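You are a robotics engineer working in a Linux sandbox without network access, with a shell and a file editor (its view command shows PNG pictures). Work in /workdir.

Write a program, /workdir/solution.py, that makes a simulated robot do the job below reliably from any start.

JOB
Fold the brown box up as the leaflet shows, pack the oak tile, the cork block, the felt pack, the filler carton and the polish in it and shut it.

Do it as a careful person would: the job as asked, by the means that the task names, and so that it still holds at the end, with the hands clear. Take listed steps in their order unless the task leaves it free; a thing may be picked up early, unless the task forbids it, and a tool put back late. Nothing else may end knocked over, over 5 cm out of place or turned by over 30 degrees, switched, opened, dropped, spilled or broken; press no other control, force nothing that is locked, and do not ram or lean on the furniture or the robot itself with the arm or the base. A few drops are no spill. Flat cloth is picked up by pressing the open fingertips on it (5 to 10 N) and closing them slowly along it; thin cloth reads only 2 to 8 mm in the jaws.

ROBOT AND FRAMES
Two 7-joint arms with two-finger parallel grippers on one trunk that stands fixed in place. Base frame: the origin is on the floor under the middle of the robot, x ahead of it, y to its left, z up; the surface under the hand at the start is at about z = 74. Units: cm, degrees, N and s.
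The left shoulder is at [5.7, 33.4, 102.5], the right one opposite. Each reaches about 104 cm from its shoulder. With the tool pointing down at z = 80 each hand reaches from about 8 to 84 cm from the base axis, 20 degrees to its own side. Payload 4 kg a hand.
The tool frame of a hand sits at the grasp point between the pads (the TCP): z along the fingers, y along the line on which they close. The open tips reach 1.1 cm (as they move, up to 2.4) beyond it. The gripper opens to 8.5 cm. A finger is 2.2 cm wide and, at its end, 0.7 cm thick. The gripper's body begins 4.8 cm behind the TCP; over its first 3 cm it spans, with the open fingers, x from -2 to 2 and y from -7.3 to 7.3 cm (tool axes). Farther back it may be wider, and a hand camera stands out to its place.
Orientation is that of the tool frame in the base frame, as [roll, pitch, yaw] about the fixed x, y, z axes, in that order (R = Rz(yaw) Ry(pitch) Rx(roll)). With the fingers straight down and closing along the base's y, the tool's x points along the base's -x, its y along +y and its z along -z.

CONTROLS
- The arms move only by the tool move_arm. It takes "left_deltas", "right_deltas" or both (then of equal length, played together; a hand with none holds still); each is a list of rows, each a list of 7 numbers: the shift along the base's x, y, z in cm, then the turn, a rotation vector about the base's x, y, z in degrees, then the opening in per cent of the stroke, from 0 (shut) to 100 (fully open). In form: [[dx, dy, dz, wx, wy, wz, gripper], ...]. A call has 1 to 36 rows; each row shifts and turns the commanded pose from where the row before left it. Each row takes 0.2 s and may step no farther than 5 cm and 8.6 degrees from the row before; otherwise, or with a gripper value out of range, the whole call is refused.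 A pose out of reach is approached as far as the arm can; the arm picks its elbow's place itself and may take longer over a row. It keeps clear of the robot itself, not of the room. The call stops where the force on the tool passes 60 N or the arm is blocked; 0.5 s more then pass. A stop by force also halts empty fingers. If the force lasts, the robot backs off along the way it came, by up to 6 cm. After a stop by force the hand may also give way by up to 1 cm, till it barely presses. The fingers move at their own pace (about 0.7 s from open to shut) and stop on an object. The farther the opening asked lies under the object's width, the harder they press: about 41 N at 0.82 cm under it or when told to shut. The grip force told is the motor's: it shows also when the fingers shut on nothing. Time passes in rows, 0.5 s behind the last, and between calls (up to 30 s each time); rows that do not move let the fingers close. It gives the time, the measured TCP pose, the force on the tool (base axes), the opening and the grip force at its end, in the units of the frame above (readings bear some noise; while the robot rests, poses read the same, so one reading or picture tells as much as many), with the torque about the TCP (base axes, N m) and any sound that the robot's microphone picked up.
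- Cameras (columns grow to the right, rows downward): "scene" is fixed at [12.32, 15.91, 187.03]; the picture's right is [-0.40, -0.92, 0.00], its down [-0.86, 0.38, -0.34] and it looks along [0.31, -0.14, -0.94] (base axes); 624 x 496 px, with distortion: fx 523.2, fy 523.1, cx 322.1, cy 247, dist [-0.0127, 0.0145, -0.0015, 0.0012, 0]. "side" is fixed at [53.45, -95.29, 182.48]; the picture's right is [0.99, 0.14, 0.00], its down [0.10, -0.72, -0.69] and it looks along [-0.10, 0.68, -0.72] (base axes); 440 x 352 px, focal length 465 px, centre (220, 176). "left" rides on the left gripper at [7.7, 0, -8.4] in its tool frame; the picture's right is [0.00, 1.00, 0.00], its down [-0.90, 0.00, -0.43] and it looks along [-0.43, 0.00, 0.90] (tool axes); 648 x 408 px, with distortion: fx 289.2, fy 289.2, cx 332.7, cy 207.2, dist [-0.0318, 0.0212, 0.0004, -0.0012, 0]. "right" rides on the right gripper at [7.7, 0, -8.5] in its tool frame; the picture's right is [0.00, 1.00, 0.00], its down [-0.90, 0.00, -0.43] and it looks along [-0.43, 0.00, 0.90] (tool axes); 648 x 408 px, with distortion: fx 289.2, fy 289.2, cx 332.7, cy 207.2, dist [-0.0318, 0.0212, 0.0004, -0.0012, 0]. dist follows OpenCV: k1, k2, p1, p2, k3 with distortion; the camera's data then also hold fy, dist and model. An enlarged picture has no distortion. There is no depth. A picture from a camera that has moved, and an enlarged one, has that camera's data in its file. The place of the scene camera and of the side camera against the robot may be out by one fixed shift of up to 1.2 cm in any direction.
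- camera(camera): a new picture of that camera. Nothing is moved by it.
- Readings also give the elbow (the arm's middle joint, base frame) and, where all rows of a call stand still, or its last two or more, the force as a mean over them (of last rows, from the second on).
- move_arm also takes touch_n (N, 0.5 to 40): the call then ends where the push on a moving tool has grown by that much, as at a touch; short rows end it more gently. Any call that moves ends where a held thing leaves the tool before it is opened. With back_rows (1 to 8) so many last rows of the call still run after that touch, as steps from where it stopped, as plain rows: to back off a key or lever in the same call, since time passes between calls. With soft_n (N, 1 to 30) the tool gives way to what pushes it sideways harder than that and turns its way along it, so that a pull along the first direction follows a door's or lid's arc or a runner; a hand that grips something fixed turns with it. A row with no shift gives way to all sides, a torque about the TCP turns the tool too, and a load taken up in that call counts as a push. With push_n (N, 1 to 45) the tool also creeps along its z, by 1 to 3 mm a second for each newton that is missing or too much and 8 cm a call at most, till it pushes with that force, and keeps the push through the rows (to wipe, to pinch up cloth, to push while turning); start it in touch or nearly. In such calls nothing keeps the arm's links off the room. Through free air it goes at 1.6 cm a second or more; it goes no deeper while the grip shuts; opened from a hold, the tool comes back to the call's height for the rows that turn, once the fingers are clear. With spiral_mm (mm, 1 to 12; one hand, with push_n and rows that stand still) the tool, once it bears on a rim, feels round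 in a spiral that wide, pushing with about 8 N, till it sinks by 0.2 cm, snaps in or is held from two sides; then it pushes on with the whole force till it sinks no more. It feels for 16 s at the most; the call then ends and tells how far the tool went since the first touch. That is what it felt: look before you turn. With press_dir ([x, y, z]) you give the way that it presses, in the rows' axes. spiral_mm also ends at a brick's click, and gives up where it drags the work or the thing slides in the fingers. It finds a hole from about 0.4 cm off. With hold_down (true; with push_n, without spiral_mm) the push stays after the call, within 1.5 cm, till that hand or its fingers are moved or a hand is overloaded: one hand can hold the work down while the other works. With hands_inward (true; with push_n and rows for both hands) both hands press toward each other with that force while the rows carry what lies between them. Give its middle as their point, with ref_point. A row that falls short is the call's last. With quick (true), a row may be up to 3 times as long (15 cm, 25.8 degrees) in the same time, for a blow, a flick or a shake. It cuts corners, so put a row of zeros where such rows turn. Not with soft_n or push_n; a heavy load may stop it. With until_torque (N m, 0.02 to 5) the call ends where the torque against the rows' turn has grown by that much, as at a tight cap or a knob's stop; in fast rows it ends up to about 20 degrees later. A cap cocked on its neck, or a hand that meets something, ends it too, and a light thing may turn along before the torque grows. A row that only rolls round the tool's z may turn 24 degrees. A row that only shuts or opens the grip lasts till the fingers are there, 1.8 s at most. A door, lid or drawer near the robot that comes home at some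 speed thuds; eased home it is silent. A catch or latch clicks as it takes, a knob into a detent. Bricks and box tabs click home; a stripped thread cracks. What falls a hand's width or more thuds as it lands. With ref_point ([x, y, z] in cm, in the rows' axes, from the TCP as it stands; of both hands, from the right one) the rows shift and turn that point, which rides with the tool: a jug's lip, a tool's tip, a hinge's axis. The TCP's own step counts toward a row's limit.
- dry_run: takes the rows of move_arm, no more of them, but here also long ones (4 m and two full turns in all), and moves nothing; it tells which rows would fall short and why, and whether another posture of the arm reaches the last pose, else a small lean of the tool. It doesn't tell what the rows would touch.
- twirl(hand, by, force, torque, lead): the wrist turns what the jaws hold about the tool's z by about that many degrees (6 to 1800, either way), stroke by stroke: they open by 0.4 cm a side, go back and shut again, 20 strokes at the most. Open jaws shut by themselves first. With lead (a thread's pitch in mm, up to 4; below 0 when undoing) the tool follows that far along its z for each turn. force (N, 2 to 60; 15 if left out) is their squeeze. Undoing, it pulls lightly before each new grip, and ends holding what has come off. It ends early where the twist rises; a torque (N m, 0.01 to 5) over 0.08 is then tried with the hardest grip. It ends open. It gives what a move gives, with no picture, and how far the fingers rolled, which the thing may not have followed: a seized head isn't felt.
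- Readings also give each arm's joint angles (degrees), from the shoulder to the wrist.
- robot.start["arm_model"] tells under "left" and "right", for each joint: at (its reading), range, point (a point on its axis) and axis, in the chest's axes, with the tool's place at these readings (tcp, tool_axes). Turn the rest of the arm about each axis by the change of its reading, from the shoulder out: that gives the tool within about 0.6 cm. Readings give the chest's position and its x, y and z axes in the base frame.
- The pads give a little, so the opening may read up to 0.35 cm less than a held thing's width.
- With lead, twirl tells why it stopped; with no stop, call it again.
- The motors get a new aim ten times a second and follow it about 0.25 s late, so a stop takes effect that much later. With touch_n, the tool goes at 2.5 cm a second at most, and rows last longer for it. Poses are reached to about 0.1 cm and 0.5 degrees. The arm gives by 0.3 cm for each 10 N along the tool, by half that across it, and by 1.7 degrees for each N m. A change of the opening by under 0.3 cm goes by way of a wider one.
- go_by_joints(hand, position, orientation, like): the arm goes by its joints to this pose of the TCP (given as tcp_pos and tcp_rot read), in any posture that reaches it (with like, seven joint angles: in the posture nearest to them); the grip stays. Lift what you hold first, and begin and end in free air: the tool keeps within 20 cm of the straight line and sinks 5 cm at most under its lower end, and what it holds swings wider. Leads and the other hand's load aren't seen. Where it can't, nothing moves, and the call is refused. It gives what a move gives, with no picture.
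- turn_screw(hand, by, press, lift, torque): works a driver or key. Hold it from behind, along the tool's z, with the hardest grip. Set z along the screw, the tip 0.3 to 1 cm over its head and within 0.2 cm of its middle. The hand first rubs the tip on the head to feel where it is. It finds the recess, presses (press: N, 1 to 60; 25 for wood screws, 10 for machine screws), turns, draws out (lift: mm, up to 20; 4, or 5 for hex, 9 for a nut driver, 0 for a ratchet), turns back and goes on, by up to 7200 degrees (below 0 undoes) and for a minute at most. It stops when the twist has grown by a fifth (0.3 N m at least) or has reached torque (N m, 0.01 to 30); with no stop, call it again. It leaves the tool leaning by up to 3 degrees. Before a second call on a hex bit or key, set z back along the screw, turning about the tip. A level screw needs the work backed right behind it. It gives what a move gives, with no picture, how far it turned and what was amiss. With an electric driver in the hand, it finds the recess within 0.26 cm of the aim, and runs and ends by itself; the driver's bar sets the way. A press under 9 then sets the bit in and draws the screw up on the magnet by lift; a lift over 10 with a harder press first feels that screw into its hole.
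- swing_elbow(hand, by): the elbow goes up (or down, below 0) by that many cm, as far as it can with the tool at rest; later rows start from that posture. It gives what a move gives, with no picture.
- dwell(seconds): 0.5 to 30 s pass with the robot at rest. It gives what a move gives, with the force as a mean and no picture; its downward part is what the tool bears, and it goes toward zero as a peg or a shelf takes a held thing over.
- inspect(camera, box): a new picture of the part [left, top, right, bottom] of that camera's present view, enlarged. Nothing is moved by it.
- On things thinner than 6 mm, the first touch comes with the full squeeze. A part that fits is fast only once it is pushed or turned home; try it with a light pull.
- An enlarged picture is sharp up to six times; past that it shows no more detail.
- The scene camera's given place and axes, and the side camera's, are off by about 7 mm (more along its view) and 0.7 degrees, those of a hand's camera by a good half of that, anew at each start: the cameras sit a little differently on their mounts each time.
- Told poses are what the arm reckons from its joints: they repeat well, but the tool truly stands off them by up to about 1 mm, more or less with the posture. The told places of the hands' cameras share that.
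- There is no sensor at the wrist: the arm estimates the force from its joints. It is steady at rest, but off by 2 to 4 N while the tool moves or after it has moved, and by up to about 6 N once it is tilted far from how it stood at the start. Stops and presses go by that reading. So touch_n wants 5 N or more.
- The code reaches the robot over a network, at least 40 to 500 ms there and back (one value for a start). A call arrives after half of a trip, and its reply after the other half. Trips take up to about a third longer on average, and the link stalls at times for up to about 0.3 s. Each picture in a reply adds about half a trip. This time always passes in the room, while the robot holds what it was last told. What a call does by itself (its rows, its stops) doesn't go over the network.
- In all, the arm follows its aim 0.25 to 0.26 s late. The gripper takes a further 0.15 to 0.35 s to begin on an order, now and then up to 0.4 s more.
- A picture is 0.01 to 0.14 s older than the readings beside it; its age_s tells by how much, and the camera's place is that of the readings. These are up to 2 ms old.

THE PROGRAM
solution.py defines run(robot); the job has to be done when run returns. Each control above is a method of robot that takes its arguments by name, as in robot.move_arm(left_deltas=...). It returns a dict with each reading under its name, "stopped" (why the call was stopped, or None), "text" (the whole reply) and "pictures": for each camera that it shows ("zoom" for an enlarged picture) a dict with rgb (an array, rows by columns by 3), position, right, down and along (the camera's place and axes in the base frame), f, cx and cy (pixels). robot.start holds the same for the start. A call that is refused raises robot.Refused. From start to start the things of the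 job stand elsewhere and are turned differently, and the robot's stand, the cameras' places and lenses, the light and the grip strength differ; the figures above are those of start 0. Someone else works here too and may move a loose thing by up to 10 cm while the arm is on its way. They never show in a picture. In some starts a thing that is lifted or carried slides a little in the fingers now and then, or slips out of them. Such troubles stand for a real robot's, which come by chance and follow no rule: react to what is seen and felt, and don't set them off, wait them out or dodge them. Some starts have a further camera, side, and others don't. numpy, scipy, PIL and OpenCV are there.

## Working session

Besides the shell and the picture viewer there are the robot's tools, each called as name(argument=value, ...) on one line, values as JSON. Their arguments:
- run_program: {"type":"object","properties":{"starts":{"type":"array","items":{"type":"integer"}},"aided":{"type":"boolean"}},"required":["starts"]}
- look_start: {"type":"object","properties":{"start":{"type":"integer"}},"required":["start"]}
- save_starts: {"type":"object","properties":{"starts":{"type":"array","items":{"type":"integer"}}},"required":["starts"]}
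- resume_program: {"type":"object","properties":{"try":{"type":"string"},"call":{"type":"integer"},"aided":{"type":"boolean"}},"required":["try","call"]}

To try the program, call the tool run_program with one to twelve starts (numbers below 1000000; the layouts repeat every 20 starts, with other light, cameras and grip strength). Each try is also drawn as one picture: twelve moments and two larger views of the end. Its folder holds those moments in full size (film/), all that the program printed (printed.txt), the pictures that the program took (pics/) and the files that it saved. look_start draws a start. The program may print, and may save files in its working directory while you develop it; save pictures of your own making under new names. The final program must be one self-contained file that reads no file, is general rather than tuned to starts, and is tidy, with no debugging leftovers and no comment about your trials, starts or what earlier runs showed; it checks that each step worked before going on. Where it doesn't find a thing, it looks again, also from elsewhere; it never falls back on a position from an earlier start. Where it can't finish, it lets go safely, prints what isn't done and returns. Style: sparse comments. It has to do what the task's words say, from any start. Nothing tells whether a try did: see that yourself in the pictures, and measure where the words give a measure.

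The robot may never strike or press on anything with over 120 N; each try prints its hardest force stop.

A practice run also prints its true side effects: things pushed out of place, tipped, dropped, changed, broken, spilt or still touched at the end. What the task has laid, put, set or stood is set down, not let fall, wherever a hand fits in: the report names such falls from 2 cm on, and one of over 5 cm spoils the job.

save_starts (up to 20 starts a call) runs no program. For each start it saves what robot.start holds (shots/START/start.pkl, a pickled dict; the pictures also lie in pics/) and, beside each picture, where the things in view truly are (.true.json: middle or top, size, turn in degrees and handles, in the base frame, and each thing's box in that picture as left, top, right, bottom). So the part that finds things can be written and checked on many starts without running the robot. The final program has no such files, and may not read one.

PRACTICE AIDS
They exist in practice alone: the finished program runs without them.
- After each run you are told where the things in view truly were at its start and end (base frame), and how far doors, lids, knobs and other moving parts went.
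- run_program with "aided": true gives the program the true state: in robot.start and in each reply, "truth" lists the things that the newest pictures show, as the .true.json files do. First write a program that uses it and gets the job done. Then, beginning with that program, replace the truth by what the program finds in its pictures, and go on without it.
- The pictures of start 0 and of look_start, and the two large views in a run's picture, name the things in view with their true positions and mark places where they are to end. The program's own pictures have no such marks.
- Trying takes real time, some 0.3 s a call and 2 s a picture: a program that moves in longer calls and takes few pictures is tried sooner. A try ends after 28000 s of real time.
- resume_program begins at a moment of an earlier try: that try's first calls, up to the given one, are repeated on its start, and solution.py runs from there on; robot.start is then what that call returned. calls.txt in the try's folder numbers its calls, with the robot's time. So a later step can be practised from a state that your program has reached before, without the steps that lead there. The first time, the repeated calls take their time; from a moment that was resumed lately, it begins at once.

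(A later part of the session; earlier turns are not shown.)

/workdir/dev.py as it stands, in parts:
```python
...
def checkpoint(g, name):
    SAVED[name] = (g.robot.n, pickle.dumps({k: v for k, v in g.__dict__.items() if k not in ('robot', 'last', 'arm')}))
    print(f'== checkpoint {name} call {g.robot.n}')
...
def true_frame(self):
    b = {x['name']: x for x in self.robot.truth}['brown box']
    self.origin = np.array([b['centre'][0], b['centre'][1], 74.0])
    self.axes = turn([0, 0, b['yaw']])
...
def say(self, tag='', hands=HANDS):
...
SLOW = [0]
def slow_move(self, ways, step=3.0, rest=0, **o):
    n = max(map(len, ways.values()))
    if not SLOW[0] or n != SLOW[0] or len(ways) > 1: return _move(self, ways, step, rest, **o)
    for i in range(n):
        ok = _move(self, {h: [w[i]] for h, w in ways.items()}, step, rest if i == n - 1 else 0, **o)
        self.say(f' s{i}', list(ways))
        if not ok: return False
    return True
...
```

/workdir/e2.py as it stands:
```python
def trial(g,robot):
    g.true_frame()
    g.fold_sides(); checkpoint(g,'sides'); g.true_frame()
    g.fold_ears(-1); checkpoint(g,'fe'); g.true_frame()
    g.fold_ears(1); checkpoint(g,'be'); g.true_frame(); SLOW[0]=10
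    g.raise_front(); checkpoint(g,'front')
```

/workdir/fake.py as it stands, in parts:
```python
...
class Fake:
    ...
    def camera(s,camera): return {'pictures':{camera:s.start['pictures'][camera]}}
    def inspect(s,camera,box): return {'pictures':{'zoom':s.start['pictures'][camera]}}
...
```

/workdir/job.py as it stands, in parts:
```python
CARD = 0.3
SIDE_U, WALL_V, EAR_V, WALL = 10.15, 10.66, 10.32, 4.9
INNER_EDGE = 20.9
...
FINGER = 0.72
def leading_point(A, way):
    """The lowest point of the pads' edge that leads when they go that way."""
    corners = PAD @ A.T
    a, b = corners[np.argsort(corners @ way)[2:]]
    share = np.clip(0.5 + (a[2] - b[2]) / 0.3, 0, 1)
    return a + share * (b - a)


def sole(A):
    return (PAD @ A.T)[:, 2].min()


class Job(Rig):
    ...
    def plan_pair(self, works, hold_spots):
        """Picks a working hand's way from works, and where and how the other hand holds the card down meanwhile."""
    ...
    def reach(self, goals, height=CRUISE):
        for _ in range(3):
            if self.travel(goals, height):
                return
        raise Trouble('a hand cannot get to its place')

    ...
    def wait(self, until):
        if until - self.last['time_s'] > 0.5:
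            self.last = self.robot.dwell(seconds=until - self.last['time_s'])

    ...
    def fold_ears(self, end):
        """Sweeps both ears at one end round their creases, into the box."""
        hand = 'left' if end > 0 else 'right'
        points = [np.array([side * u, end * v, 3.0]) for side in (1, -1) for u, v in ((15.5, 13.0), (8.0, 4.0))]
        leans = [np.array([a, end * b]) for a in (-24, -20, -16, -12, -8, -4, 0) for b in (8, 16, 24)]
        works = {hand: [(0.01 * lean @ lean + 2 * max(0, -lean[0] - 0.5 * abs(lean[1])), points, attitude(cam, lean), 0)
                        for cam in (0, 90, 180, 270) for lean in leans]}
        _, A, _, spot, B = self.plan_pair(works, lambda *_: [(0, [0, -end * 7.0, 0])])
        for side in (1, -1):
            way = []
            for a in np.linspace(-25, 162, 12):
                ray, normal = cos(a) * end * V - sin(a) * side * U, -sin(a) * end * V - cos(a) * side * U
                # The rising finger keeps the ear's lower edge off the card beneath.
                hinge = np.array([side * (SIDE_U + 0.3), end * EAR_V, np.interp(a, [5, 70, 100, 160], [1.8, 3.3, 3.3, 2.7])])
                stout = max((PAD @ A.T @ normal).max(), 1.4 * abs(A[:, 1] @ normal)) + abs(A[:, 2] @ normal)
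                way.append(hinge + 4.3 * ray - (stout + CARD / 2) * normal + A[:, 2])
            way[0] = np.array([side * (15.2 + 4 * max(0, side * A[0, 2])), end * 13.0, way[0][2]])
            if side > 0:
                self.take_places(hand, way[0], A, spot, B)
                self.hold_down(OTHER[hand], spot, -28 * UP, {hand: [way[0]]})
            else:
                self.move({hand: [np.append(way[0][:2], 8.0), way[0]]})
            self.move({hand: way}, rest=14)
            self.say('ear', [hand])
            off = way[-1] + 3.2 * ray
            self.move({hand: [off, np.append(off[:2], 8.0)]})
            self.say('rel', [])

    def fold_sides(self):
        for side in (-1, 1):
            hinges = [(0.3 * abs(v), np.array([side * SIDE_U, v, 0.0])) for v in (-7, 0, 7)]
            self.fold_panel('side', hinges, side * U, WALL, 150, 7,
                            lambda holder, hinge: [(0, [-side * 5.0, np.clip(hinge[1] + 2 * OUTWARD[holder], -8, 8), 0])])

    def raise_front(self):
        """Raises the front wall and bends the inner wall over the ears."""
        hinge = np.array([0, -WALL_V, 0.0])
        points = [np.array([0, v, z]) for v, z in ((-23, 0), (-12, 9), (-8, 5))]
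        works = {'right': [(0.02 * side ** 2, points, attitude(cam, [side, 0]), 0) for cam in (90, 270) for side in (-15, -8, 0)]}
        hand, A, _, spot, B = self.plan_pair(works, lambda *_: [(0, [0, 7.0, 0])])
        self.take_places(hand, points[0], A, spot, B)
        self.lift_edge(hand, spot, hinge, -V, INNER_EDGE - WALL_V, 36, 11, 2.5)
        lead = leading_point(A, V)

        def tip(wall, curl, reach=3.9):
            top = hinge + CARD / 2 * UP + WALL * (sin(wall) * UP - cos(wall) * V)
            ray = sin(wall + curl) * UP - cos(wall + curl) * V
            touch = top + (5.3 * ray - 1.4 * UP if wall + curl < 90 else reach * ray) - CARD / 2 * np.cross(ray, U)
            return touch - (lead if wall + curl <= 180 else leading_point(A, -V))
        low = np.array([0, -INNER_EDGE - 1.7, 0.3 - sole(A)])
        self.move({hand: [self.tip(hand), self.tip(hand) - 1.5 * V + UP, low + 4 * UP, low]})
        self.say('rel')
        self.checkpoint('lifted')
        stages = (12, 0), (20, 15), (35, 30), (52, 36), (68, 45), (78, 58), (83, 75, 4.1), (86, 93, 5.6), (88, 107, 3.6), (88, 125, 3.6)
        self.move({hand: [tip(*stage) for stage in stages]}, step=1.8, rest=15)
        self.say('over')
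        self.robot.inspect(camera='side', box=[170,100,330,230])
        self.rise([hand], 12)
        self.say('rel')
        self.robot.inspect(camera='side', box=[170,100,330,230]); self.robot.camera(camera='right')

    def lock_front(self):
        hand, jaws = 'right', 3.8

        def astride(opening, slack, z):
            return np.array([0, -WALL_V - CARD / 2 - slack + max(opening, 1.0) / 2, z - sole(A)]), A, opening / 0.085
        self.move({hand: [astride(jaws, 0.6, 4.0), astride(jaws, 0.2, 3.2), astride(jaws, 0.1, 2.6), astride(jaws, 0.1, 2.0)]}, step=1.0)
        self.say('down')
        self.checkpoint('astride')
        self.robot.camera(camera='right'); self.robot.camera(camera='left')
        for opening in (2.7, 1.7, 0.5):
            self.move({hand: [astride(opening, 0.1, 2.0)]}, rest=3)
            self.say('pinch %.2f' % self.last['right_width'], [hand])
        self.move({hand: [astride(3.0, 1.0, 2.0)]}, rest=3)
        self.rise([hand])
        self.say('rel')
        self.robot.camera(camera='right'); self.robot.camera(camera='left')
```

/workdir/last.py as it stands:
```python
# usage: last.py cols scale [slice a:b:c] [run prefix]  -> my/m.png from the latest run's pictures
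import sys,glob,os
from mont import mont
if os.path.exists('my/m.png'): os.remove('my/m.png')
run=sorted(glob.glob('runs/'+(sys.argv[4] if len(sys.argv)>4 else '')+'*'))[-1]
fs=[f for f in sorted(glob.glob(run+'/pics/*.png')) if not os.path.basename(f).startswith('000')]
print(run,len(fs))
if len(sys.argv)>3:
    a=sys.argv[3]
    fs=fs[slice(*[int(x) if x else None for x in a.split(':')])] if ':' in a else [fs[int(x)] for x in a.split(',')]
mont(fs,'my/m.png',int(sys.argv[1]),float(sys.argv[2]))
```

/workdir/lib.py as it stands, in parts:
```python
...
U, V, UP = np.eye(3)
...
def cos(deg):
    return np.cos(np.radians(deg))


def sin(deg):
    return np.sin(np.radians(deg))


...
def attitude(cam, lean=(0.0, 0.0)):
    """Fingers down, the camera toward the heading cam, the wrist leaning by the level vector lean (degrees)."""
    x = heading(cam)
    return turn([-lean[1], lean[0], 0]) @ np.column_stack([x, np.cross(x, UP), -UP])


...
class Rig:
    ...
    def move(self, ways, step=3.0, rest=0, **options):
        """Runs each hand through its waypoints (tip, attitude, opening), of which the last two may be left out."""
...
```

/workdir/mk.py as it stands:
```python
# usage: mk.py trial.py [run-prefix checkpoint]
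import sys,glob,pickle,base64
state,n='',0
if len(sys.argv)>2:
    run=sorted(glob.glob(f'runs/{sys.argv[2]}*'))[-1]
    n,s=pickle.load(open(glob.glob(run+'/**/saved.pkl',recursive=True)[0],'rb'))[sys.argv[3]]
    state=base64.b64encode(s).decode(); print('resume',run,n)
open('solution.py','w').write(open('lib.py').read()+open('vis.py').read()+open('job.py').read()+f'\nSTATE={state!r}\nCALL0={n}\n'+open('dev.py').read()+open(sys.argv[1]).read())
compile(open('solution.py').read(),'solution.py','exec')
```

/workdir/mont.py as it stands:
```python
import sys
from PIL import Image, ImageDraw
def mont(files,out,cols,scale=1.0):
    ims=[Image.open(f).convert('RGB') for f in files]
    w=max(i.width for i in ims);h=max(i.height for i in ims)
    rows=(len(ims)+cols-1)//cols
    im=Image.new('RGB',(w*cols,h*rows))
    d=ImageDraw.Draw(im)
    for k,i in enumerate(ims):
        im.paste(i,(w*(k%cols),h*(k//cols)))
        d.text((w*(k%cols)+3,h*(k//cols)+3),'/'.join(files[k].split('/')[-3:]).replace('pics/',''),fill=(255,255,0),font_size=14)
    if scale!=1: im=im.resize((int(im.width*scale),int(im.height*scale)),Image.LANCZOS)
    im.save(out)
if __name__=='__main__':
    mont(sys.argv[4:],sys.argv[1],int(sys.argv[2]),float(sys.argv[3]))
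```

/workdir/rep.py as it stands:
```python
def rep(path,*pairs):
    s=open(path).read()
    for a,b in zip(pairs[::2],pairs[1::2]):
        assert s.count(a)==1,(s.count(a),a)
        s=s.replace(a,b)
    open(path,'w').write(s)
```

run_program(starts=[6], aided=true)

```text
start 6: the program ran to its end; ended at 156 s after 65 calls; force stops 0; side effects: kit box is still touched; picture: runs/021_start6/film.png
truly, at the start (base frame, cm): brown box middle [56.0, 3.6, 74.1], turned -7.0 degrees; oak tile middle [70.5, 50.8, 74.9], turned 162.0 degrees; brown box inside top [56.0, 3.8, 74.3], turned -7.0 degrees; cork block middle [50.4, 53.1, 74.9], turned 1.0 degrees; felt pack middle [41.2, -23.9, 74.9], turned -175.0 degrees; filler carton middle [61.7, -33.3, 74.8], turned -79.0 degrees; polish middle [43.1, -35.5, 74.9], turned -130.0 degrees; brown box left lid wing middle [47.8, 31.0, 74.1], turned to 0.0 degrees (shut 90.0, open 0.0); brown box lid middle [59.3, 29.2, 74.1], turned to 0.0 degrees (shut 90.0, open 0.0); brown box left back ear middle [45.2, 18.2, 74.1], turned to 0.0 degrees (shut 90.0, open 0.0); brown box left front ear middle [41.8, -7.9, 74.1], turned to -0.0 degrees (shut 90.0, open 0.0); brown box back wall middle [57.7, 16.7, 74.1], turned to -0.0 degrees (shut 90.0, open 0.0); brown box inner wall middle [53.7, -14.9, 74.1], turned to 0.0 degrees (shut 90.0, open 0.0); brown box lid flap middle [60.8, 41.2, 74.1], turned to 0.0 degrees (shut 90.0, open 0.0); brown box wall top middle [54.0, -12.1, 74.1], turned to 0.0 degrees (shut 90.0, open 0.0); brown box front wall middle [54.4, -9.4, 74.1], turned to -0.0 degrees (shut 90.0, open 0.0)
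truly, at the end (base frame, cm): brown box middle [56.0, 3.6, 74.1], turned -8.0 degrees; oak tile middle [70.5, 50.8, 74.9], turned 162.0 degrees; brown box inside top [56.0, 3.8, 74.3], turned -8.0 degrees; cork block middle [50.4, 53.1, 74.9], turned 1.0 degrees; felt pack middle [41.2, -23.9, 74.9], turned -175.0 degrees; filler carton middle [61.7, -33.3, 74.8], turned -79.0 degrees; polish middle [43.1, -35.5, 74.9], turned -130.0 degrees; brown box back wall middle [57.7, 16.6, 74.1], turned to 0.3 degrees (shut 90.0, open 0.0); brown box right back ear middle [64.8, 12.8, 76.8], turned to 91.7 degrees (shut 90.0, open 0.0); brown box left back ear middle [49.8, 14.7, 76.8], turned to 93.2 degrees (shut 90.0, open 0.0); brown box right side middle [66.2, 2.3, 76.6], turned to 86.4 degrees (shut 90.0, open 0.0); brown box left side middle [45.7, 5.0, 76.6], turned to 86.4 degrees (shut 90.0, open 0.0); brown box right front ear middle [61.9, -7.4, 76.8], turned to 93.2 degrees (shut 90.0, open 0.0); brown box left front ear middle [47.3, -5.5, 76.8], turned to 92.6 degrees (shut 90.0, open 0.0); brown box front wall middle [54.2, -9.4, 74.3], turned to 2.3 degrees (shut 90.0, open 0.0); brown box wall top middle [53.9, -12.2, 74.4], turned to 8.6 degrees (shut 90.0, open 0.0)
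truly, parts that move: brown box left lid wing turns from 90 (shut) to 0 (open) degrees: 0 at the start, 0 to 0 on the way, 0 at the end; brown box lid turns from 90 (shut) to 0 (open) degrees: 0 at the start, -0.1 to 0 on the way, -0.1 at the end; brown box left back ear turns from 90 (shut) to 0 (open) degrees: 0 at the start, -70.6 to 162.5 on the way, 93.2 at the end; brown box left front ear turns from 90 (shut) to 0 (open) degrees: -0 at the start, -70.7 to 163.8 on the way, 92.6 at the end; brown box back wall turns from 90 (shut) to 0 (open) degrees: -0 at the start, -0 to 0.3 on the way, 0.3 at the end; brown box inner wall turns from 90 (shut) to 0 (open) degrees: 0 at the start, -1.4 to 14.3 on the way, -1.4 at the end; brown box lid flap turns from 90 (shut) to 0 (open) degrees: 0 at the start, 0 to 0 on the way, 0 at the end; brown box wall top turns from 90 (shut) to 0 (open) degrees: 0 at the start, 0 to 26.7 on the way, 8.6 at the end
lbe=162 ls=87 rfe=93 lfe=93 rs=86
rel #43 t=121 box[-0.1,-0.0],0.0 rfe=93 lfe=93 ls=86 lbe=93 rs=86
== checkpoint be call 43
plan (5.93 right A(90;-8,-0) 0 [0.0,7.0,0.0] A(0;8,8))
elbow right 48.76
down #48 t=132 l:[0.02,7.03,0.4] e[1.0,0.1,2.5] F[-3,6,42] r:[0.68,-22.73,0.03] e[-0.0,-0.0,0.1] F[0,2,3] box[0.0,0.0],-1.0 rbe=92 lbe=93 rs=86 ls=86 rfe=93
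in #49 t=134 l:[0.03,7.03,0.4] e[1.0,0.1,2.5] F[-2,6,41] r:[0.61,-22.02,0.05] e[-0.0,-1.0,-0.2] F[-2,-13,2] box[0.0,0.0],-1.0 rbe=92 lbe=93 rs=86 ls=86 rfe=93
lift #50 t=138 l:[0.03,7.03,0.4] e[1.0,0.1,2.5] F[-3,6,41] r:[0.61,-19.46,5.97] e[0.1,-0.4,-0.1] F[2,-6,2] box[0.0,0.0],-1.0 iw=14 wt=27 rbe=92 lbe=93 fw=17 rs=86 ls=86 rfe=93
rel #51 t=140 l:[0.03,7.03,0.4] e[1.0,0.1,2.5] F[-2,6,40] r:[0.0,-22.63,0.42] e[0.0,-0.0,0.0] F[0,0,2] box[0.0,0.0],-1.0 wt=7 rbe=92 lbe=93 rs=86 ls=86 lfe=93
== checkpoint lifted call 51
 s0 #52 t=141 r:[0.65,-21.98,0.78] e[-0.1,-0.2,-0.0] F[-2,-4,2] box[0.0,0.0],-1.0 wt=7 rbe=92 lbe=93 rs=86 ls=86 rfe=93
 s1 #53 t=142 r:[0.67,-21.26,3.43] e[-0.0,-0.5,-0.0] F[-3,-4,1] box[0.0,0.0],-1.0 iw=6 wt=17 rbe=92 lbe=93 fw=8 rs=86 ls=86 rfe=93
 s2 #54 t=143 r:[0.78,-18.14,6.44] e[0.1,0.0,0.0] F[-1,0,1] box[0.0,0.0],-1.0 rbe=92 lbe=93 wt=9 fw=2 rfe=93 rs=86 lfe=93
 s3 #55 t=144 r:[0.72,-15.14,8.08] e[0.0,-0.0,0.1] F[0,-1,0] box[0.0,0.0],-1.0 rbe=92 lbe=93 wt=9 fw=2 rfe=93 lfe=93 rs=86
 s4 #56 t=145 r:[0.77,-12.16,8.47] e[0.1,0.0,0.0] F[0,-1,-1] box[0.0,0.0],-1.0 rbe=92 lbe=93 fw=2 rfe=93 wt=9 lfe=93 rs=86
 s5 #57 t=146 r:[0.78,-10.08,7.9] e[0.1,-0.0,0.0] F[0,0,1] box[0.0,0.0],-1.0 rbe=92 lbe=93 rfe=93 fw=2 lfe=93 wt=9 rs=86
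 s6 #58 t=147 r:[0.76,-8.63,6.74] e[0.0,-0.0,-0.0] F[0,-1,1] box[0.0,0.0],-1.0 rbe=92 lbe=93 rfe=93 fw=2 lfe=93 wt=9 rs=86 ls=86
 s7 #59 t=148 r:[0.83,-6.47,5.37] e[0.1,0.0,-0.0] F[-2,0,1] box[0.0,0.0],-1.0 rbe=92 lbe=93 rfe=93 lfe=93 fw=2 wt=9 rs=86 ls=86
 s8 #60 t=149 r:[0.82,-6.16,4.38] e[0.1,0.1,0.0] F[0,-1,1] box[0.0,0.0],-1.0 rbe=92 lbe=93 rfe=93 fw=2 lfe=93 wt=9 rs=86 ls=86
 s9 #61 t=153 r:[0.76,-6.58,3.35] e[0.1,0.0,0.0] F[0,0,0] box[0.1,0.0],-1.0 rbe=92 lbe=93 rfe=93 fw=2 lfe=93 wt=9 rs=86 ls=86
over #61 t=153 l:[0.05,7.01,0.4] e[1.0,0.1,2.5] F[-2,5,41] r:[0.76,-6.58,3.35] e[0.1,0.0,0.0] F[0,0,0] box[0.1,0.0],-1.0 rbe=92 lbe=93 rfe=93 fw=2 lfe=93 wt=9 rs=86 ls=86
rel #63 t=156 l:[0.05,7.0,0.4] e[1.0,0.1,2.5] F[-3,5,41] r:[0.78,-6.48,11.86] e[0.0,0.1,-0.1] F[-1,-1,2] box[0.1,0.0],-1.0 rbe=92 lbe=93 rs=86 ls=86 rfe=93 lfe=93 fw=2 wt=9
== checkpoint front call 65
```

```bash
cd /workdir && python3 last.py 3 0.7; grep -E '^(fold|rel|ear|plan|STOP|SHORT|==)' runs/021*/printed.txt | head -32 | cut -c1-170
```

```text
runs/021_start6 3
plan (4.08 left A(-180;-0,-0) 1 [5.0,-2.0,0.0] A(90;-0,-8))
fold #8 t=21 l:[-8.21,-0.03,2.52] e[-0.5,-0.2,0.9] F[-12,3,21] box[0.1,0.1],0.0 ls=143 lbe=-16 lfe=-16
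fold #10 t=29 l:[-7.68,-0.01,1.7] e[-0.2,-0.2,0.5] F[-5,1,12] box[0.1,0.1],0.0 ls=158 lfe=-71 lbe=-71
rel #11 t=31 box[0.1,0.1],0.0 ls=93 lfe=-38 lbe=-38
plan (10.27 right A(0;-0,-8) 0 [-5.0,-5.0,0.0] A(180;-0,-0))
fold #20 t=51 r:[8.31,-6.22,2.57] e[1.1,0.1,1.6] F[11,2,15] box[0.0,0.0],0.0 ls=93 rs=142 rfe=-12 lfe=-38 lbe=-38
fold #22 t=59 r:[7.74,-6.24,1.62] e[0.8,0.1,1.0] F[7,1,10] box[0.0,0.0],0.0 rfe=-71 ls=93 rs=159 lfe=-38 rbe=-71 lbe=-38
rel #23 t=60 box[0.0,0.0],0.0 ls=93 rfe=-38 rs=93 lfe=-38 lbe=-38
== checkpoint sides call 23
plan (0.64 right A(0;-0,-8) 0 [0.0,7.0,0.0] A(180;-0,-0))
ear #28 t=73 r:[7.71,-6.56,1.73] e[-0.0,-0.0,0.0] F[-3,-1,0] box[0.0,0.0],0.0 rfe=165 rs=87 ls=93 lbe=-38 rbe=-38
rel #29 t=74 box[0.0,0.0],0.0 rs=86 rfe=93 ls=93 lbe=-38 rbe=-38
ear #31 t=83 r:[-7.81,-6.48,1.69] e[-0.1,0.1,-0.0] F[1,-1,1] box[0.0,0.0],0.0 lfe=164 ls=88 rs=86 lbe=-38 rbe=-38
rel #32 t=86 box[0.0,0.0],0.0 ls=87 lfe=93 rs=86 lbe=-38 rbe=-38 rfe=93
== checkpoint fe call 32
plan (7.26 left A(0;-4,8) 0 [0.0,-7.0,0.0] A(0;-0,-0))
ear #39 t=107 l:[7.68,6.56,1.72] e[-0.1,0.0,0.0] F[0,0,1] box[-0.1,-0.0],0.0 rbe=162 rs=86 rfe=93 lfe=93 ls=87
rel #40 t=109 box[-0.1,-0.0],0.0 rfe=93 lfe=93 rs=86 rbe=92 ls=87
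ear #42 t=120 l:[-7.62,6.54,1.68] e[0.1,-0.0,-0.0] F[2,1,0] box[-0.1,-0.0],0.0 lbe=162 ls=87 rfe=93 lfe=93 rs=86
rel #43 t=121 box[-0.1,-0.0],0.0 rfe=93 lfe=93 ls=86 lbe=93 rs=86
== checkpoint be call 43
plan (5.93 right A(90;-8,-0) 0 [0.0,7.0,0.0] A(0;8,8))
rel #51 t=140 l:[0.03,7.03,0.4] e[1.0,0.1,2.5] F[-2,6,40] r:[0.0,-22.63,0.42] e[0.0,-0.0,0.0] F[0,0,2] box[0.0,0.0],-1.0 wt=7 rbe=92 lbe=93 rs=86 ls=86 lfe=93
== checkpoint lifted call 51
rel #63 t=156 l:[0.05,7.0,0.4] e[1.0,0.1,2.5] F[-3,5,41] r:[0.78,-6.48,11.86] e[0.0,0.1,-0.1] F[-1,-1,2] box[0.1,0.0],-1.0 rbe=92 lbe=93 rs=86 ls=86 rfe=93 lfe=93 fw=2 wt
== checkpoint front call 65
```

View /workdir/my/m.png

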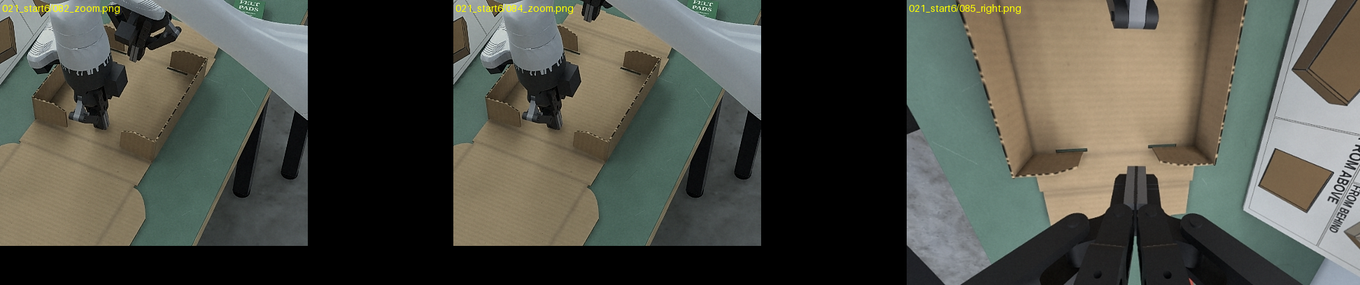

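```bash
cd /workdir && python3 - <<'E'
from rep import rep
s=open('job.py').read()
a=s.index("        def tip(wall, curl, reach=3.9):"); b=s.index("        self.say('over')")
s=s[:a]+'''        def tip(wall, curl, reach=4.2):
            top = hinge + CARD / 2 * UP + WALL * (sin(wall) * UP - cos(wall) * V)
            ray = sin(wall + curl) * UP - cos(wall + curl) * V
            touch = top + (5.3 * ray - 1.2 * UP if wall + curl < 90 else reach * ray) - CARD / 2 * np.cross(ray, U)
            return touch - (lead if wall + curl <= 180 else leading_point(A, -V))
        low = np.array([-lead[0], -INNER_EDGE - 1.7, 0.05 - sole(A)])
        self.move({hand: [self.tip(hand), self.tip(hand) - 1.5 * V + UP, low + 4 * UP, low + 0.5 * UP, low]})
        self.say('rel')
        self.checkpoint('lifted')
        stages = (8, 22), (20, 36), (35, 40), (52, 42), (68, 46), (78, 58), (83, 75), (86, 93, 5.6), (88, 107, 3.6), (88, 125, 3.6)
        self.move({hand: [low + 1.0 * V] + [tip(*stage) for stage in stages]}, step=0.9, rest=15)
'''+s[b:]
open('job.py','w').write(s)
rep('job.py',"INNER_EDGE - WALL_V, 36, 11, 2.5)","INNER_EDGE - WALL_V, 44, 11, 2.5)","WALL, 150, 7,","WALL, 154, 7,",
"(15.2 + 4 * max(0, side * A[0, 2])), end * 13.0","(15.8 + 4 * max(0, side * A[0, 2])), end * 12.4")
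open('e2.py','w').write('''def trial(g,robot):
    g.true_frame(); SLOW[0]=11
    g.raise_front(); checkpoint(g,'front')
''')
E
python3 mk.py e2.py 021 be
```

```text
resume runs/021_start6 43
```

resume_program(try="021_start6", call=43, aided=true)

```text
start 6: the program ran to its end; ended at 160 s after 23 calls; force stops 0; side effects: kit box is still touched; picture: runs/022_start6/film.png
truly, at the start (base frame, cm): brown box middle [56.0, 3.6, 74.1], turned -7.0 degrees; oak tile middle [70.5, 50.8, 74.9], turned 162.0 degrees; brown box inside top [56.0, 3.8, 74.3], turned -7.0 degrees; cork block middle [50.4, 53.1, 74.9], turned 1.0 degrees; felt pack middle [41.2, -23.9, 74.9], turned -175.0 degrees; filler carton middle [61.7, -33.3, 74.8], turned -79.0 degrees; polish middle [43.1, -35.5, 74.9], turned -130.0 degrees; brown box left lid wing middle [47.8, 31.0, 74.1], turned to 0.0 degrees (shut 90.0, open 0.0); brown box lid middle [59.3, 29.2, 74.1], turned to 0.0 degrees (shut 90.0, open 0.0); brown box left back ear middle [45.2, 18.2, 74.1], turned to 0.0 degrees (shut 90.0, open 0.0); brown box left front ear middle [41.8, -7.9, 74.1], turned to -0.0 degrees (shut 90.0, open 0.0); brown box back wall middle [57.7, 16.7, 74.1], turned to -0.0 degrees (shut 90.0, open 0.0); brown box inner wall middle [53.7, -14.9, 74.1], turned to 0.0 degrees (shut 90.0, open 0.0); brown box lid flap middle [60.8, 41.2, 74.1], turned to 0.0 degrees (shut 90.0, open 0.0); brown box wall top middle [54.0, -12.1, 74.1], turned to 0.0 degrees (shut 90.0, open 0.0); brown box front wall middle [54.4, -9.4, 74.1], turned to -0.0 degrees (shut 90.0, open 0.0)
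truly, at the end (base frame, cm): brown box middle [55.9, 3.6, 74.1], turned -8.0 degrees; oak tile middle [70.5, 50.8, 74.9], turned 162.0 degrees; brown box inside top [56.0, 3.8, 74.3], turned -8.0 degrees; cork block middle [50.4, 53.1, 74.9], turned 1.0 degrees; felt pack middle [41.2, -23.9, 74.9], turned -175.0 degrees; filler carton middle [61.7, -33.3, 74.8], turned -79.0 degrees; polish middle [43.1, -35.5, 74.9], turned -130.0 degrees; brown box back wall middle [57.7, 16.6, 74.1], turned to 0.3 degrees (shut 90.0, open 0.0); brown box right back ear middle [64.6, 12.8, 76.6], turned to 91.7 degrees (shut 90.0, open 0.0); brown box left back ear middle [50.0, 14.7, 76.6], turned to 93.2 degrees (shut 90.0, open 0.0); brown box inner wall middle [54.3, -8.9, 80.8], turned to 7.0 degrees (shut 90.0, open 0.0); brown box right side middle [66.0, 2.3, 76.6], turned to 90.5 degrees (shut 90.0, open 0.0); brown box wall top middle [54.1, -9.9, 78.3], turned to 54.7 degrees (shut 90.0, open 0.0); brown box left side middle [45.9, 5.0, 76.6], turned to 90.5 degrees (shut 90.0, open 0.0); brown box front wall middle [54.3, -8.5, 76.1], turned to 50.7 degrees (shut 90.0, open 0.0); brown box right front ear middle [61.7, -7.4, 76.6], turned to 92.8 degrees (shut 90.0, open 0.0)
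truly, parts that move: brown box left lid wing turns from 90 (shut) to 0 (open) degrees: 0 at the start, 0 to 0 on the way, 0 at the end; brown box lid turns from 90 (shut) to 0 (open) degrees: 0 at the start, -0.1 to 0 on the way, -0.1 at the end; brown box left back ear turns from 90 (shut) to 0 (open) degrees: 0 at the start, -70.6 to 162.5 on the way, 93.2 at the end; brown box left front ear turns from 90 (shut) to 0 (open) degrees: -0 at the start, -70.7 to 163.8 on the way, 92.9 at the end; brown box back wall turns from 90 (shut) to 0 (open) degrees: -0 at the start, -0 to 0.3 on the way, 0.3 at the end; brown box inner wall turns from 90 (shut) to 0 (open) degrees: 0 at the start, -1.6 to 19 on the way, 7 at the end; brown box lid flap turns from 90 (shut) to 0 (open) degrees: 0 at the start, 0 to 0 on the way, 0 at the end; brown box wall top turns from 90 (shut) to 0 (open) degrees: 0 at the start, 0 to 98.2 on the way, 54.7 at the end
(0;8,8))
elbow right 49.15
down #48 t=134 l:[0.01,6.95,0.4] e[1.0,0.0,2.5] F[-2,5,39] r:[0.67,-22.67,0.04] e[-0.0,0.0,0.1] F[-3,1,6] box[0.0,0.0],-1.0 rbe=92 lbe=93 rs=86 ls=86 rfe=93
in #49 t=135 l:[0.0,6.95,0.4] e[1.0,0.0,2.5] F[-2,5,39] r:[0.74,-22.05,0.06] e[0.1,-1.1,-0.2] F[0,-14,2] box[0.0,0.0],-1.0 rbe=92 lbe=93 rs=86 ls=86 rfe=93
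lift #50 t=140 l:[0.01,6.95,0.4] e[1.0,0.0,2.5] F[-2,6,39] r:[0.48,-18.18,7.02] e[-0.0,-0.0,-0.0] F[-1,0,0] box[0.0,0.0],-1.0 rbe=92 lbe=93 iw=-2 wt=5 rs=86 rfe=93 ls=86
rel #51 t=142 l:[0.01,6.95,0.4] e[1.0,0.0,2.5] F[-3,6,41] r:[0.67,-22.56,0.12] e[-0.0,0.0,-0.0] F[-1,0,1] box[0.0,0.0],-1.0 iw=-2 wt=5 rbe=92 lbe=93 rs=86 ls=86 rfe=93
== checkpoint lifted call 51
 s0 #52 t=143 r:[0.75,-22.05,0.08] e[0.0,-0.5,-0.1] F[0,-6,1] box[0.0,0.0],-1.0 wt=5 rbe=92 lbe=93 rs=86 ls=86 rfe=93
 s1 #53 t=144 r:[0.72,-21.68,2.15] e[0.0,-0.4,-0.1] F[-3,-5,1] box[0.0,0.0],-1.0 iw=4 wt=13 rbe=92 lbe=93 fw=5 rs=86 ls=86 rfe=93
 s2 #54 t=145 r:[0.75,-19.89,5.08] e[0.0,-0.4,0.0] F[0,-8,1] box[0.0,0.0],-1.0 iw=14 wt=29 rbe=92 lbe=93 fw=12 rs=86 rfe=93 ls=86
 s3 #55 t=147 r:[0.76,-17.46,6.93] e[0.1,-0.2,-0.0] F[2,-3,0] box[0.0,0.0],-1.0 iw=14 wt=45 rbe=92 lbe=93 fw=22 rfe=93 rs=86 lfe=93
 s4 #56 t=148 r:[0.79,-14.74,8.33] e[0.1,-0.1,0.0] F[0,-4,1] box[0.0,0.0],-1.0 iw=12 wt=49 rbe=92 lbe=93 fw=40 rfe=93 lfe=93 rs=86
 s5 #57 t=149 r:[0.75,-12.11,8.76] e[0.0,-0.1,0.1] F[1,-4,2] box[0.0,0.0],-1.0 iw=12 wt=51 rbe=92 lbe=93 fw=57 rfe=93 lfe=93 rs=86
 s6 #58 t=151 r:[0.74,-9.77,8.23] e[0.0,0.1,0.2] F[-1,0,3] box[0.0,0.0],-1.0 iw=11 wt=58 rbe=92 lbe=93 fw=70 rfe=93 lfe=93 rs=86
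 s7 #59 t=152 r:[0.76,-8.38,7.0] e[0.0,0.1,0.2] F[1,-1,5] box[0.0,0.0],-1.0 iw=11 wt=71 fw=76 rbe=92 lbe=93 rfe=93 lfe=93 rs=86
 s8 #60 t=153 r:[0.73,-6.5,5.47] e[0.0,0.0,0.1] F[0,-3,3] box[0.0,0.0],-1.0 iw=12 wt=75 fw=91 rbe=92 lbe=93 rfe=97 lfe=97 rs=87
 s9 #61 t=154 r:[0.79,-6.25,4.9] e[0.1,-0.0,0.5] F[-5,-4,11] box[0.0,0.0],-1.0 iw=15 wt=82 fw=91 rbe=92 lbe=93 rfe=97 lfe=97 rs=88
 s10 #62 t=158 r:[0.81,-6.41,3.79] e[0.1,0.2,0.5] F[0,-1,9] box[0.0,0.0],-1.0 iw=19 wt=98 fw=91 rbe=92 lbe=93 rfe=93 lfe=93 rs=90
over #62 t=158 l:[0.03,6.94,0.4] e[1.0,0.0,2.5] F[-2,5,40] r:[0.81,-6.41,3.79] e[0.1,0.2,0.5] F[0,-1,9] box[0.0,0.0],-1.0 iw=19 wt=98 fw=91 rbe=92 lbe=93 rfe=93 lfe=93 rs=90
rel #64 t=160 l:[0.03,6.92,0.4] e[1.0,0.0,2.5] F[-2,4,40] r:[0.77,-6.38,12.04] e[-0.0,0.0,0.0] F[0,0,-1] box[0.0,0.0],-1.0 rbe=92 lbe=93 iw=7 rs=90 wt=55 ls=90 fw=51 rfe=93
== checkpoint front call 66
```

```bash
cd /workdir && python3 last.py 3 0.7
```

```text
runs/022_start6 3
```

View /workdir/my/m.png

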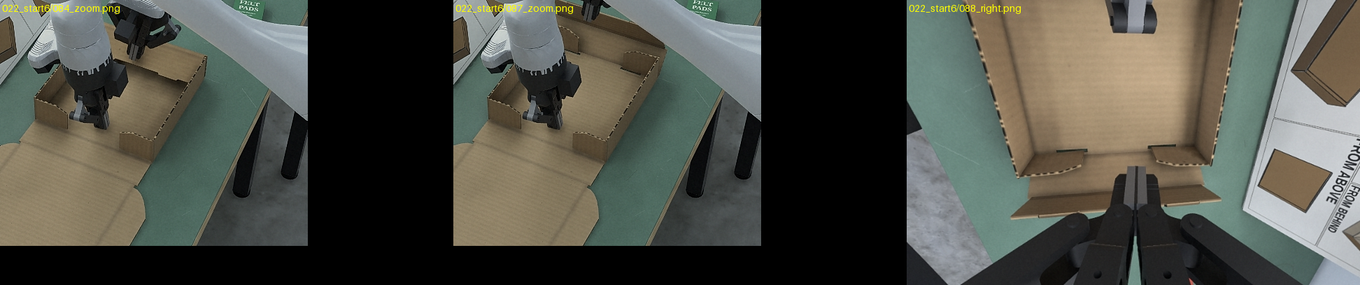

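```bash
cd /workdir
python3 - <<'E'
from rep import rep
s=open('job.py').read()
a=s.index("    def lock_front(self):"); b=s.index("        def astride(")
s=s[:a]+'''    def lock_front(self):
        jaws = 4.0
        points = [np.array([0, v, z]) for v, z in ((-17, 8), (-9, 2))]
        works = {'right': [(0.02 * side ** 2, points, attitude(cam, [side, 0]), 0) for cam in (0, 180) for side in (-15, -8, 0)]}
        hand, A, _, spot, B = self.plan_pair(works, lambda *_: [(0, [0, 7.0, 0])])
        self.reach({hand: (np.array([0, -18, 12.0]), A, jaws / 0.085)}, 12)
        way = [np.array([0, v - jaws / 2 - FINGER, z - sole(A)]) for v, z in ((-15, 8), (-12, 8), (-9.2, 8.1), (-7.5, 6.9), (-6.6, 5.2))]
        self.move({hand: way}, step=1.2)
        self.robot.camera(camera='right')

'''+s[b:]
open('job.py','w').write(s.replace("self.robot.camera(camera='left')","self.robot.inspect(camera='side', box=[170,100,330,230])"))
rep('job.py',"INNER_EDGE - WALL_V, 44, 11, 2.5)","INNER_EDGE - WALL_V, 33, 11, 2.5)\n        self.wait(self.last['time_s'] + 2.5)")
open('e2.py','w').write('''def trial(g,robot):
    g.true_frame(); SLOW[:]=[4,5]
    g.lock_front(); checkpoint(g,'lock')
''')
rep('dev.py','not SLOW[0] or n != SLOW[0]','n not in SLOW')
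E
python3 mk.py e2.py 022 front
```

```text
resume runs/022_start6 66
```

resume_program(try="022_start6", call=66, aided=true)

```text
start 6: the program ran to its end; ended at 184 s after 21 calls; force stops 0; side effects: kit box is still touched; picture: runs/023_start6/film.png
truly, at the start (base frame, cm): brown box middle [56.0, 3.6, 74.1], turned -7.0 degrees; oak tile middle [70.5, 50.8, 74.9], turned 162.0 degrees; brown box inside top [56.0, 3.8, 74.3], turned -7.0 degrees; cork block middle [50.4, 53.1, 74.9], turned 1.0 degrees; felt pack middle [41.2, -23.9, 74.9], turned -175.0 degrees; filler carton middle [61.7, -33.3, 74.8], turned -79.0 degrees; polish middle [43.1, -35.5, 74.9], turned -130.0 degrees; brown box left lid wing middle [47.8, 31.0, 74.1], turned to 0.0 degrees (shut 90.0, open 0.0); brown box lid middle [59.3, 29.2, 74.1], turned to 0.0 degrees (shut 90.0, open 0.0); brown box left back ear middle [45.2, 18.2, 74.1], turned to 0.0 degrees (shut 90.0, open 0.0); brown box left front ear middle [41.8, -7.9, 74.1], turned to -0.0 degrees (shut 90.0, open 0.0); brown box back wall middle [57.7, 16.7, 74.1], turned to -0.0 degrees (shut 90.0, open 0.0); brown box inner wall middle [53.7, -14.9, 74.1], turned to 0.0 degrees (shut 90.0, open 0.0); brown box lid flap middle [60.8, 41.2, 74.1], turned to 0.0 degrees (shut 90.0, open 0.0); brown box wall top middle [54.0, -12.1, 74.1], turned to 0.0 degrees (shut 90.0, open 0.0); brown box front wall middle [54.4, -9.4, 74.1], turned to -0.0 degrees (shut 90.0, open 0.0)
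truly, at the end (base frame, cm): brown box middle [56.0, 3.6, 74.1], turned -8.0 degrees; oak tile middle [70.5, 50.8, 74.9], turned 162.0 degrees; brown box inside top [56.0, 3.8, 74.3], turned -8.0 degrees; cork block middle [50.4, 53.1, 74.9], turned 1.0 degrees; felt pack middle [41.2, -23.9, 74.9], turned -175.0 degrees; filler carton middle [61.7, -33.3, 74.8], turned -79.0 degrees; polish middle [43.1, -35.5, 74.9], turned -130.0 degrees; brown box inner wall middle [54.5, -7.9, 80.2], turned to 32.6 degrees (shut 90.0, open 0.0); brown box wall top middle [54.2, -9.8, 78.4], turned to 56.6 degrees (shut 90.0, open 0.0); brown box back wall middle [57.7, 16.6, 74.2], turned to 0.1 degrees (shut 90.0, open 0.0); brown box front wall middle [54.4, -8.5, 76.1], turned to 52.1 degrees (shut 90.0, open 0.0); brown box right back ear middle [64.7, 12.8, 76.5], turned to 91.7 degrees (shut 90.0, open 0.0); brown box left back ear middle [50.1, 14.7, 76.5], turned to 93.2 degrees (shut 90.0, open 0.0); brown box left front ear middle [47.5, -5.7, 76.5], turned to 89.4 degrees (shut 90.0, open 0.0); brown box right front ear middle [61.8, -7.6, 76.5], turned to 89.4 degrees (shut 90.0, open 0.0); brown box right side middle [66.0, 2.3, 76.6], turned to 91.1 degrees (shut 90.0, open 0.0)
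truly, parts that move: brown box left lid wing turns from 90 (shut) to 0 (open) degrees: 0 at the start, 0 to 0 on the way, 0 at the end; brown box lid turns from 90 (shut) to 0 (open) degrees: 0 at the start, 0 to 0 on the way, 0 at the end; brown box left back ear turns from 90 (shut) to 0 (open) degrees: 0 at the start, 0 to 93.3 on the way, 93.2 at the end; brown box left front ear turns from 90 (shut) to 0 (open) degrees: -0 at the start, -0 to 97.6 on the way, 89.4 at the end; brown box back wall turns from 90 (shut) to 0 (open) degrees: -0 at the start, -0 to 0.3 on the way, 0.1 at the end; brown box inner wall turns from 90 (shut) to 0 (open) degrees: 0 at the start, -1.6 to 59.8 on the way, 32.6 at the end; brown box lid flap turns from 90 (shut) to 0 (open) degrees: 0 at the start, 0 to 0 on the way, 0 at the end; brown box wall top turns from 90 (shut) to 0 (open) degrees: 0 at the start, 0 to 98.2 on the way, 56.6 at the end
plan (2.70 right A(180;-0,-0) 0 [0.0,7.0,0.0] A(0;-0,-0))
elbow right 54.79
 s0 #69 t=167 r:[-0.05,-17.71,7.94] e[-0.0,0.0,-0.1] F[-1,1,1] box[0.0,0.0],0.0 iw=7 wt=55 rbe=92 lbe=93 fw=51 rs=90 ls=90 lfe=93
 s1 #70 t=168 r:[-0.0,-14.7,7.98] e[-0.0,0.0,-0.0] F[-1,-1,1] box[0.0,0.0],0.0 iw=7 wt=56 rbe=92 lbe=93 fw=54 lfe=93 rfe=93 rs=90
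 s2 #71 t=170 r:[-0.03,-11.93,8.07] e[-0.0,-0.0,-0.0] F[1,0,1] box[0.0,0.0],0.0 iw=7 wt=60 rbe=92 fw=67 lbe=93 lfe=93 rfe=93 rs=90
 s3 #72 t=171 r:[-0.04,-10.22,6.89] e[-0.0,0.0,-0.0] F[-1,-3,0] box[0.0,0.0],0.0 iw=9 wt=72 fw=75 rbe=92 lbe=93 lfe=93 rfe=93 rs=90
 s4 #73 t=172 r:[0.01,-9.34,5.22] e[0.0,-0.0,0.0] F[0,1,2] box[0.0,0.0],0.0 iw=11 wt=87 fw=80 rbe=92 lbe=93 lfe=93 rfe=93 rs=90
 s0 #75 t=173 r:[0.01,-9.36,4.85] e[0.0,0.1,0.9] F[-2,-2,18] box[0.0,0.0],0.0 iw=12 wt=92 fw=80 rbe=92 lbe=93 lfe=93 rfe=93 rs=90
 s1 #76 t=174 r:[0.01,-9.33,4.39] e[0.0,-0.3,1.2] F[-5,-8,24] box[0.0,0.0],0.0 wt=91 iw=12 fw=91 rbe=92 lbe=93 lfe=98 rfe=98 rs=90
 s2 #77 t=175 r:[0.01,-9.47,4.18] e[0.0,-0.6,1.6] F[-8,-13,31] box[0.0,0.0],0.0 wt=90 iw=16 fw=91 rbe=92 lbe=93 lfe=97 rfe=97 rs=90
 s3 #78 t=176 r:[0.01,-9.75,3.73] e[0.0,-0.8,1.7] F[-9,-19,33] box[0.1,0.0],0.0 wt=89 iw=28 fw=91 rbe=92 lfe=96 lbe=93 rfe=96 rs=91
down #78 t=176 l:[-0.07,6.92,0.37] e[1.0,0.0,2.5] F[0,5,38] r:[0.01,-9.75,3.73] e[0.0,-0.8,1.7] F[-9,-19,33] box[0.1,0.0],0.0 wt=89 iw=28 fw=91 rbe=92 lfe=96 lbe=93 rfe=96 rs=91
== checkpoint astride call 78
pinch 4.67 #81 t=178 r:[0.06,-10.65,2.62] e[0.1,-1.1,0.6] F[-5,-20,17] box[0.1,0.0],0.0 wt=97 fw=91 iw=59 lfe=92 rfe=92 rbe=92 lbe=93 rs=91
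pinch 4.67 #82 t=179 r:[0.07,-10.65,2.62] e[0.1,-0.6,0.6] F[-4,-12,15] box[0.1,0.0],0.0 wt=97 fw=91 iw=59 lfe=92 rfe=92 rbe=92 lbe=93 rs=91
pinch 4.67 #83 t=180 r:[0.08,-10.66,2.63] e[0.1,-0.3,0.6] F[-3,-7,14] box[0.1,0.0],0.0 wt=97 fw=91 iw=60 lfe=92 rfe=92 rbe=92 lbe=93 rs=91
STOP 85 stopped in row 3 (right hand): the held thing left the tool; the commanded pose is now the measured one
rel #85 t=183 l:[0.04,6.97,0.45] e[1.1,0.1,2.5] F[-1,1,6] r:[0.04,-10.5,6.98] e[0.0,0.0,0.0] F[-2,0,1] box[0.1,0.0],0.0 iw=33 wt=57 fw=52 rbe=92 lbe=93 lfe=89 rfe=89 rs=91
== checkpoint lock call 87
```

```bash
cd /workdir && python3 last.py 3 0.7
```

```text
runs/023_start6 6
```

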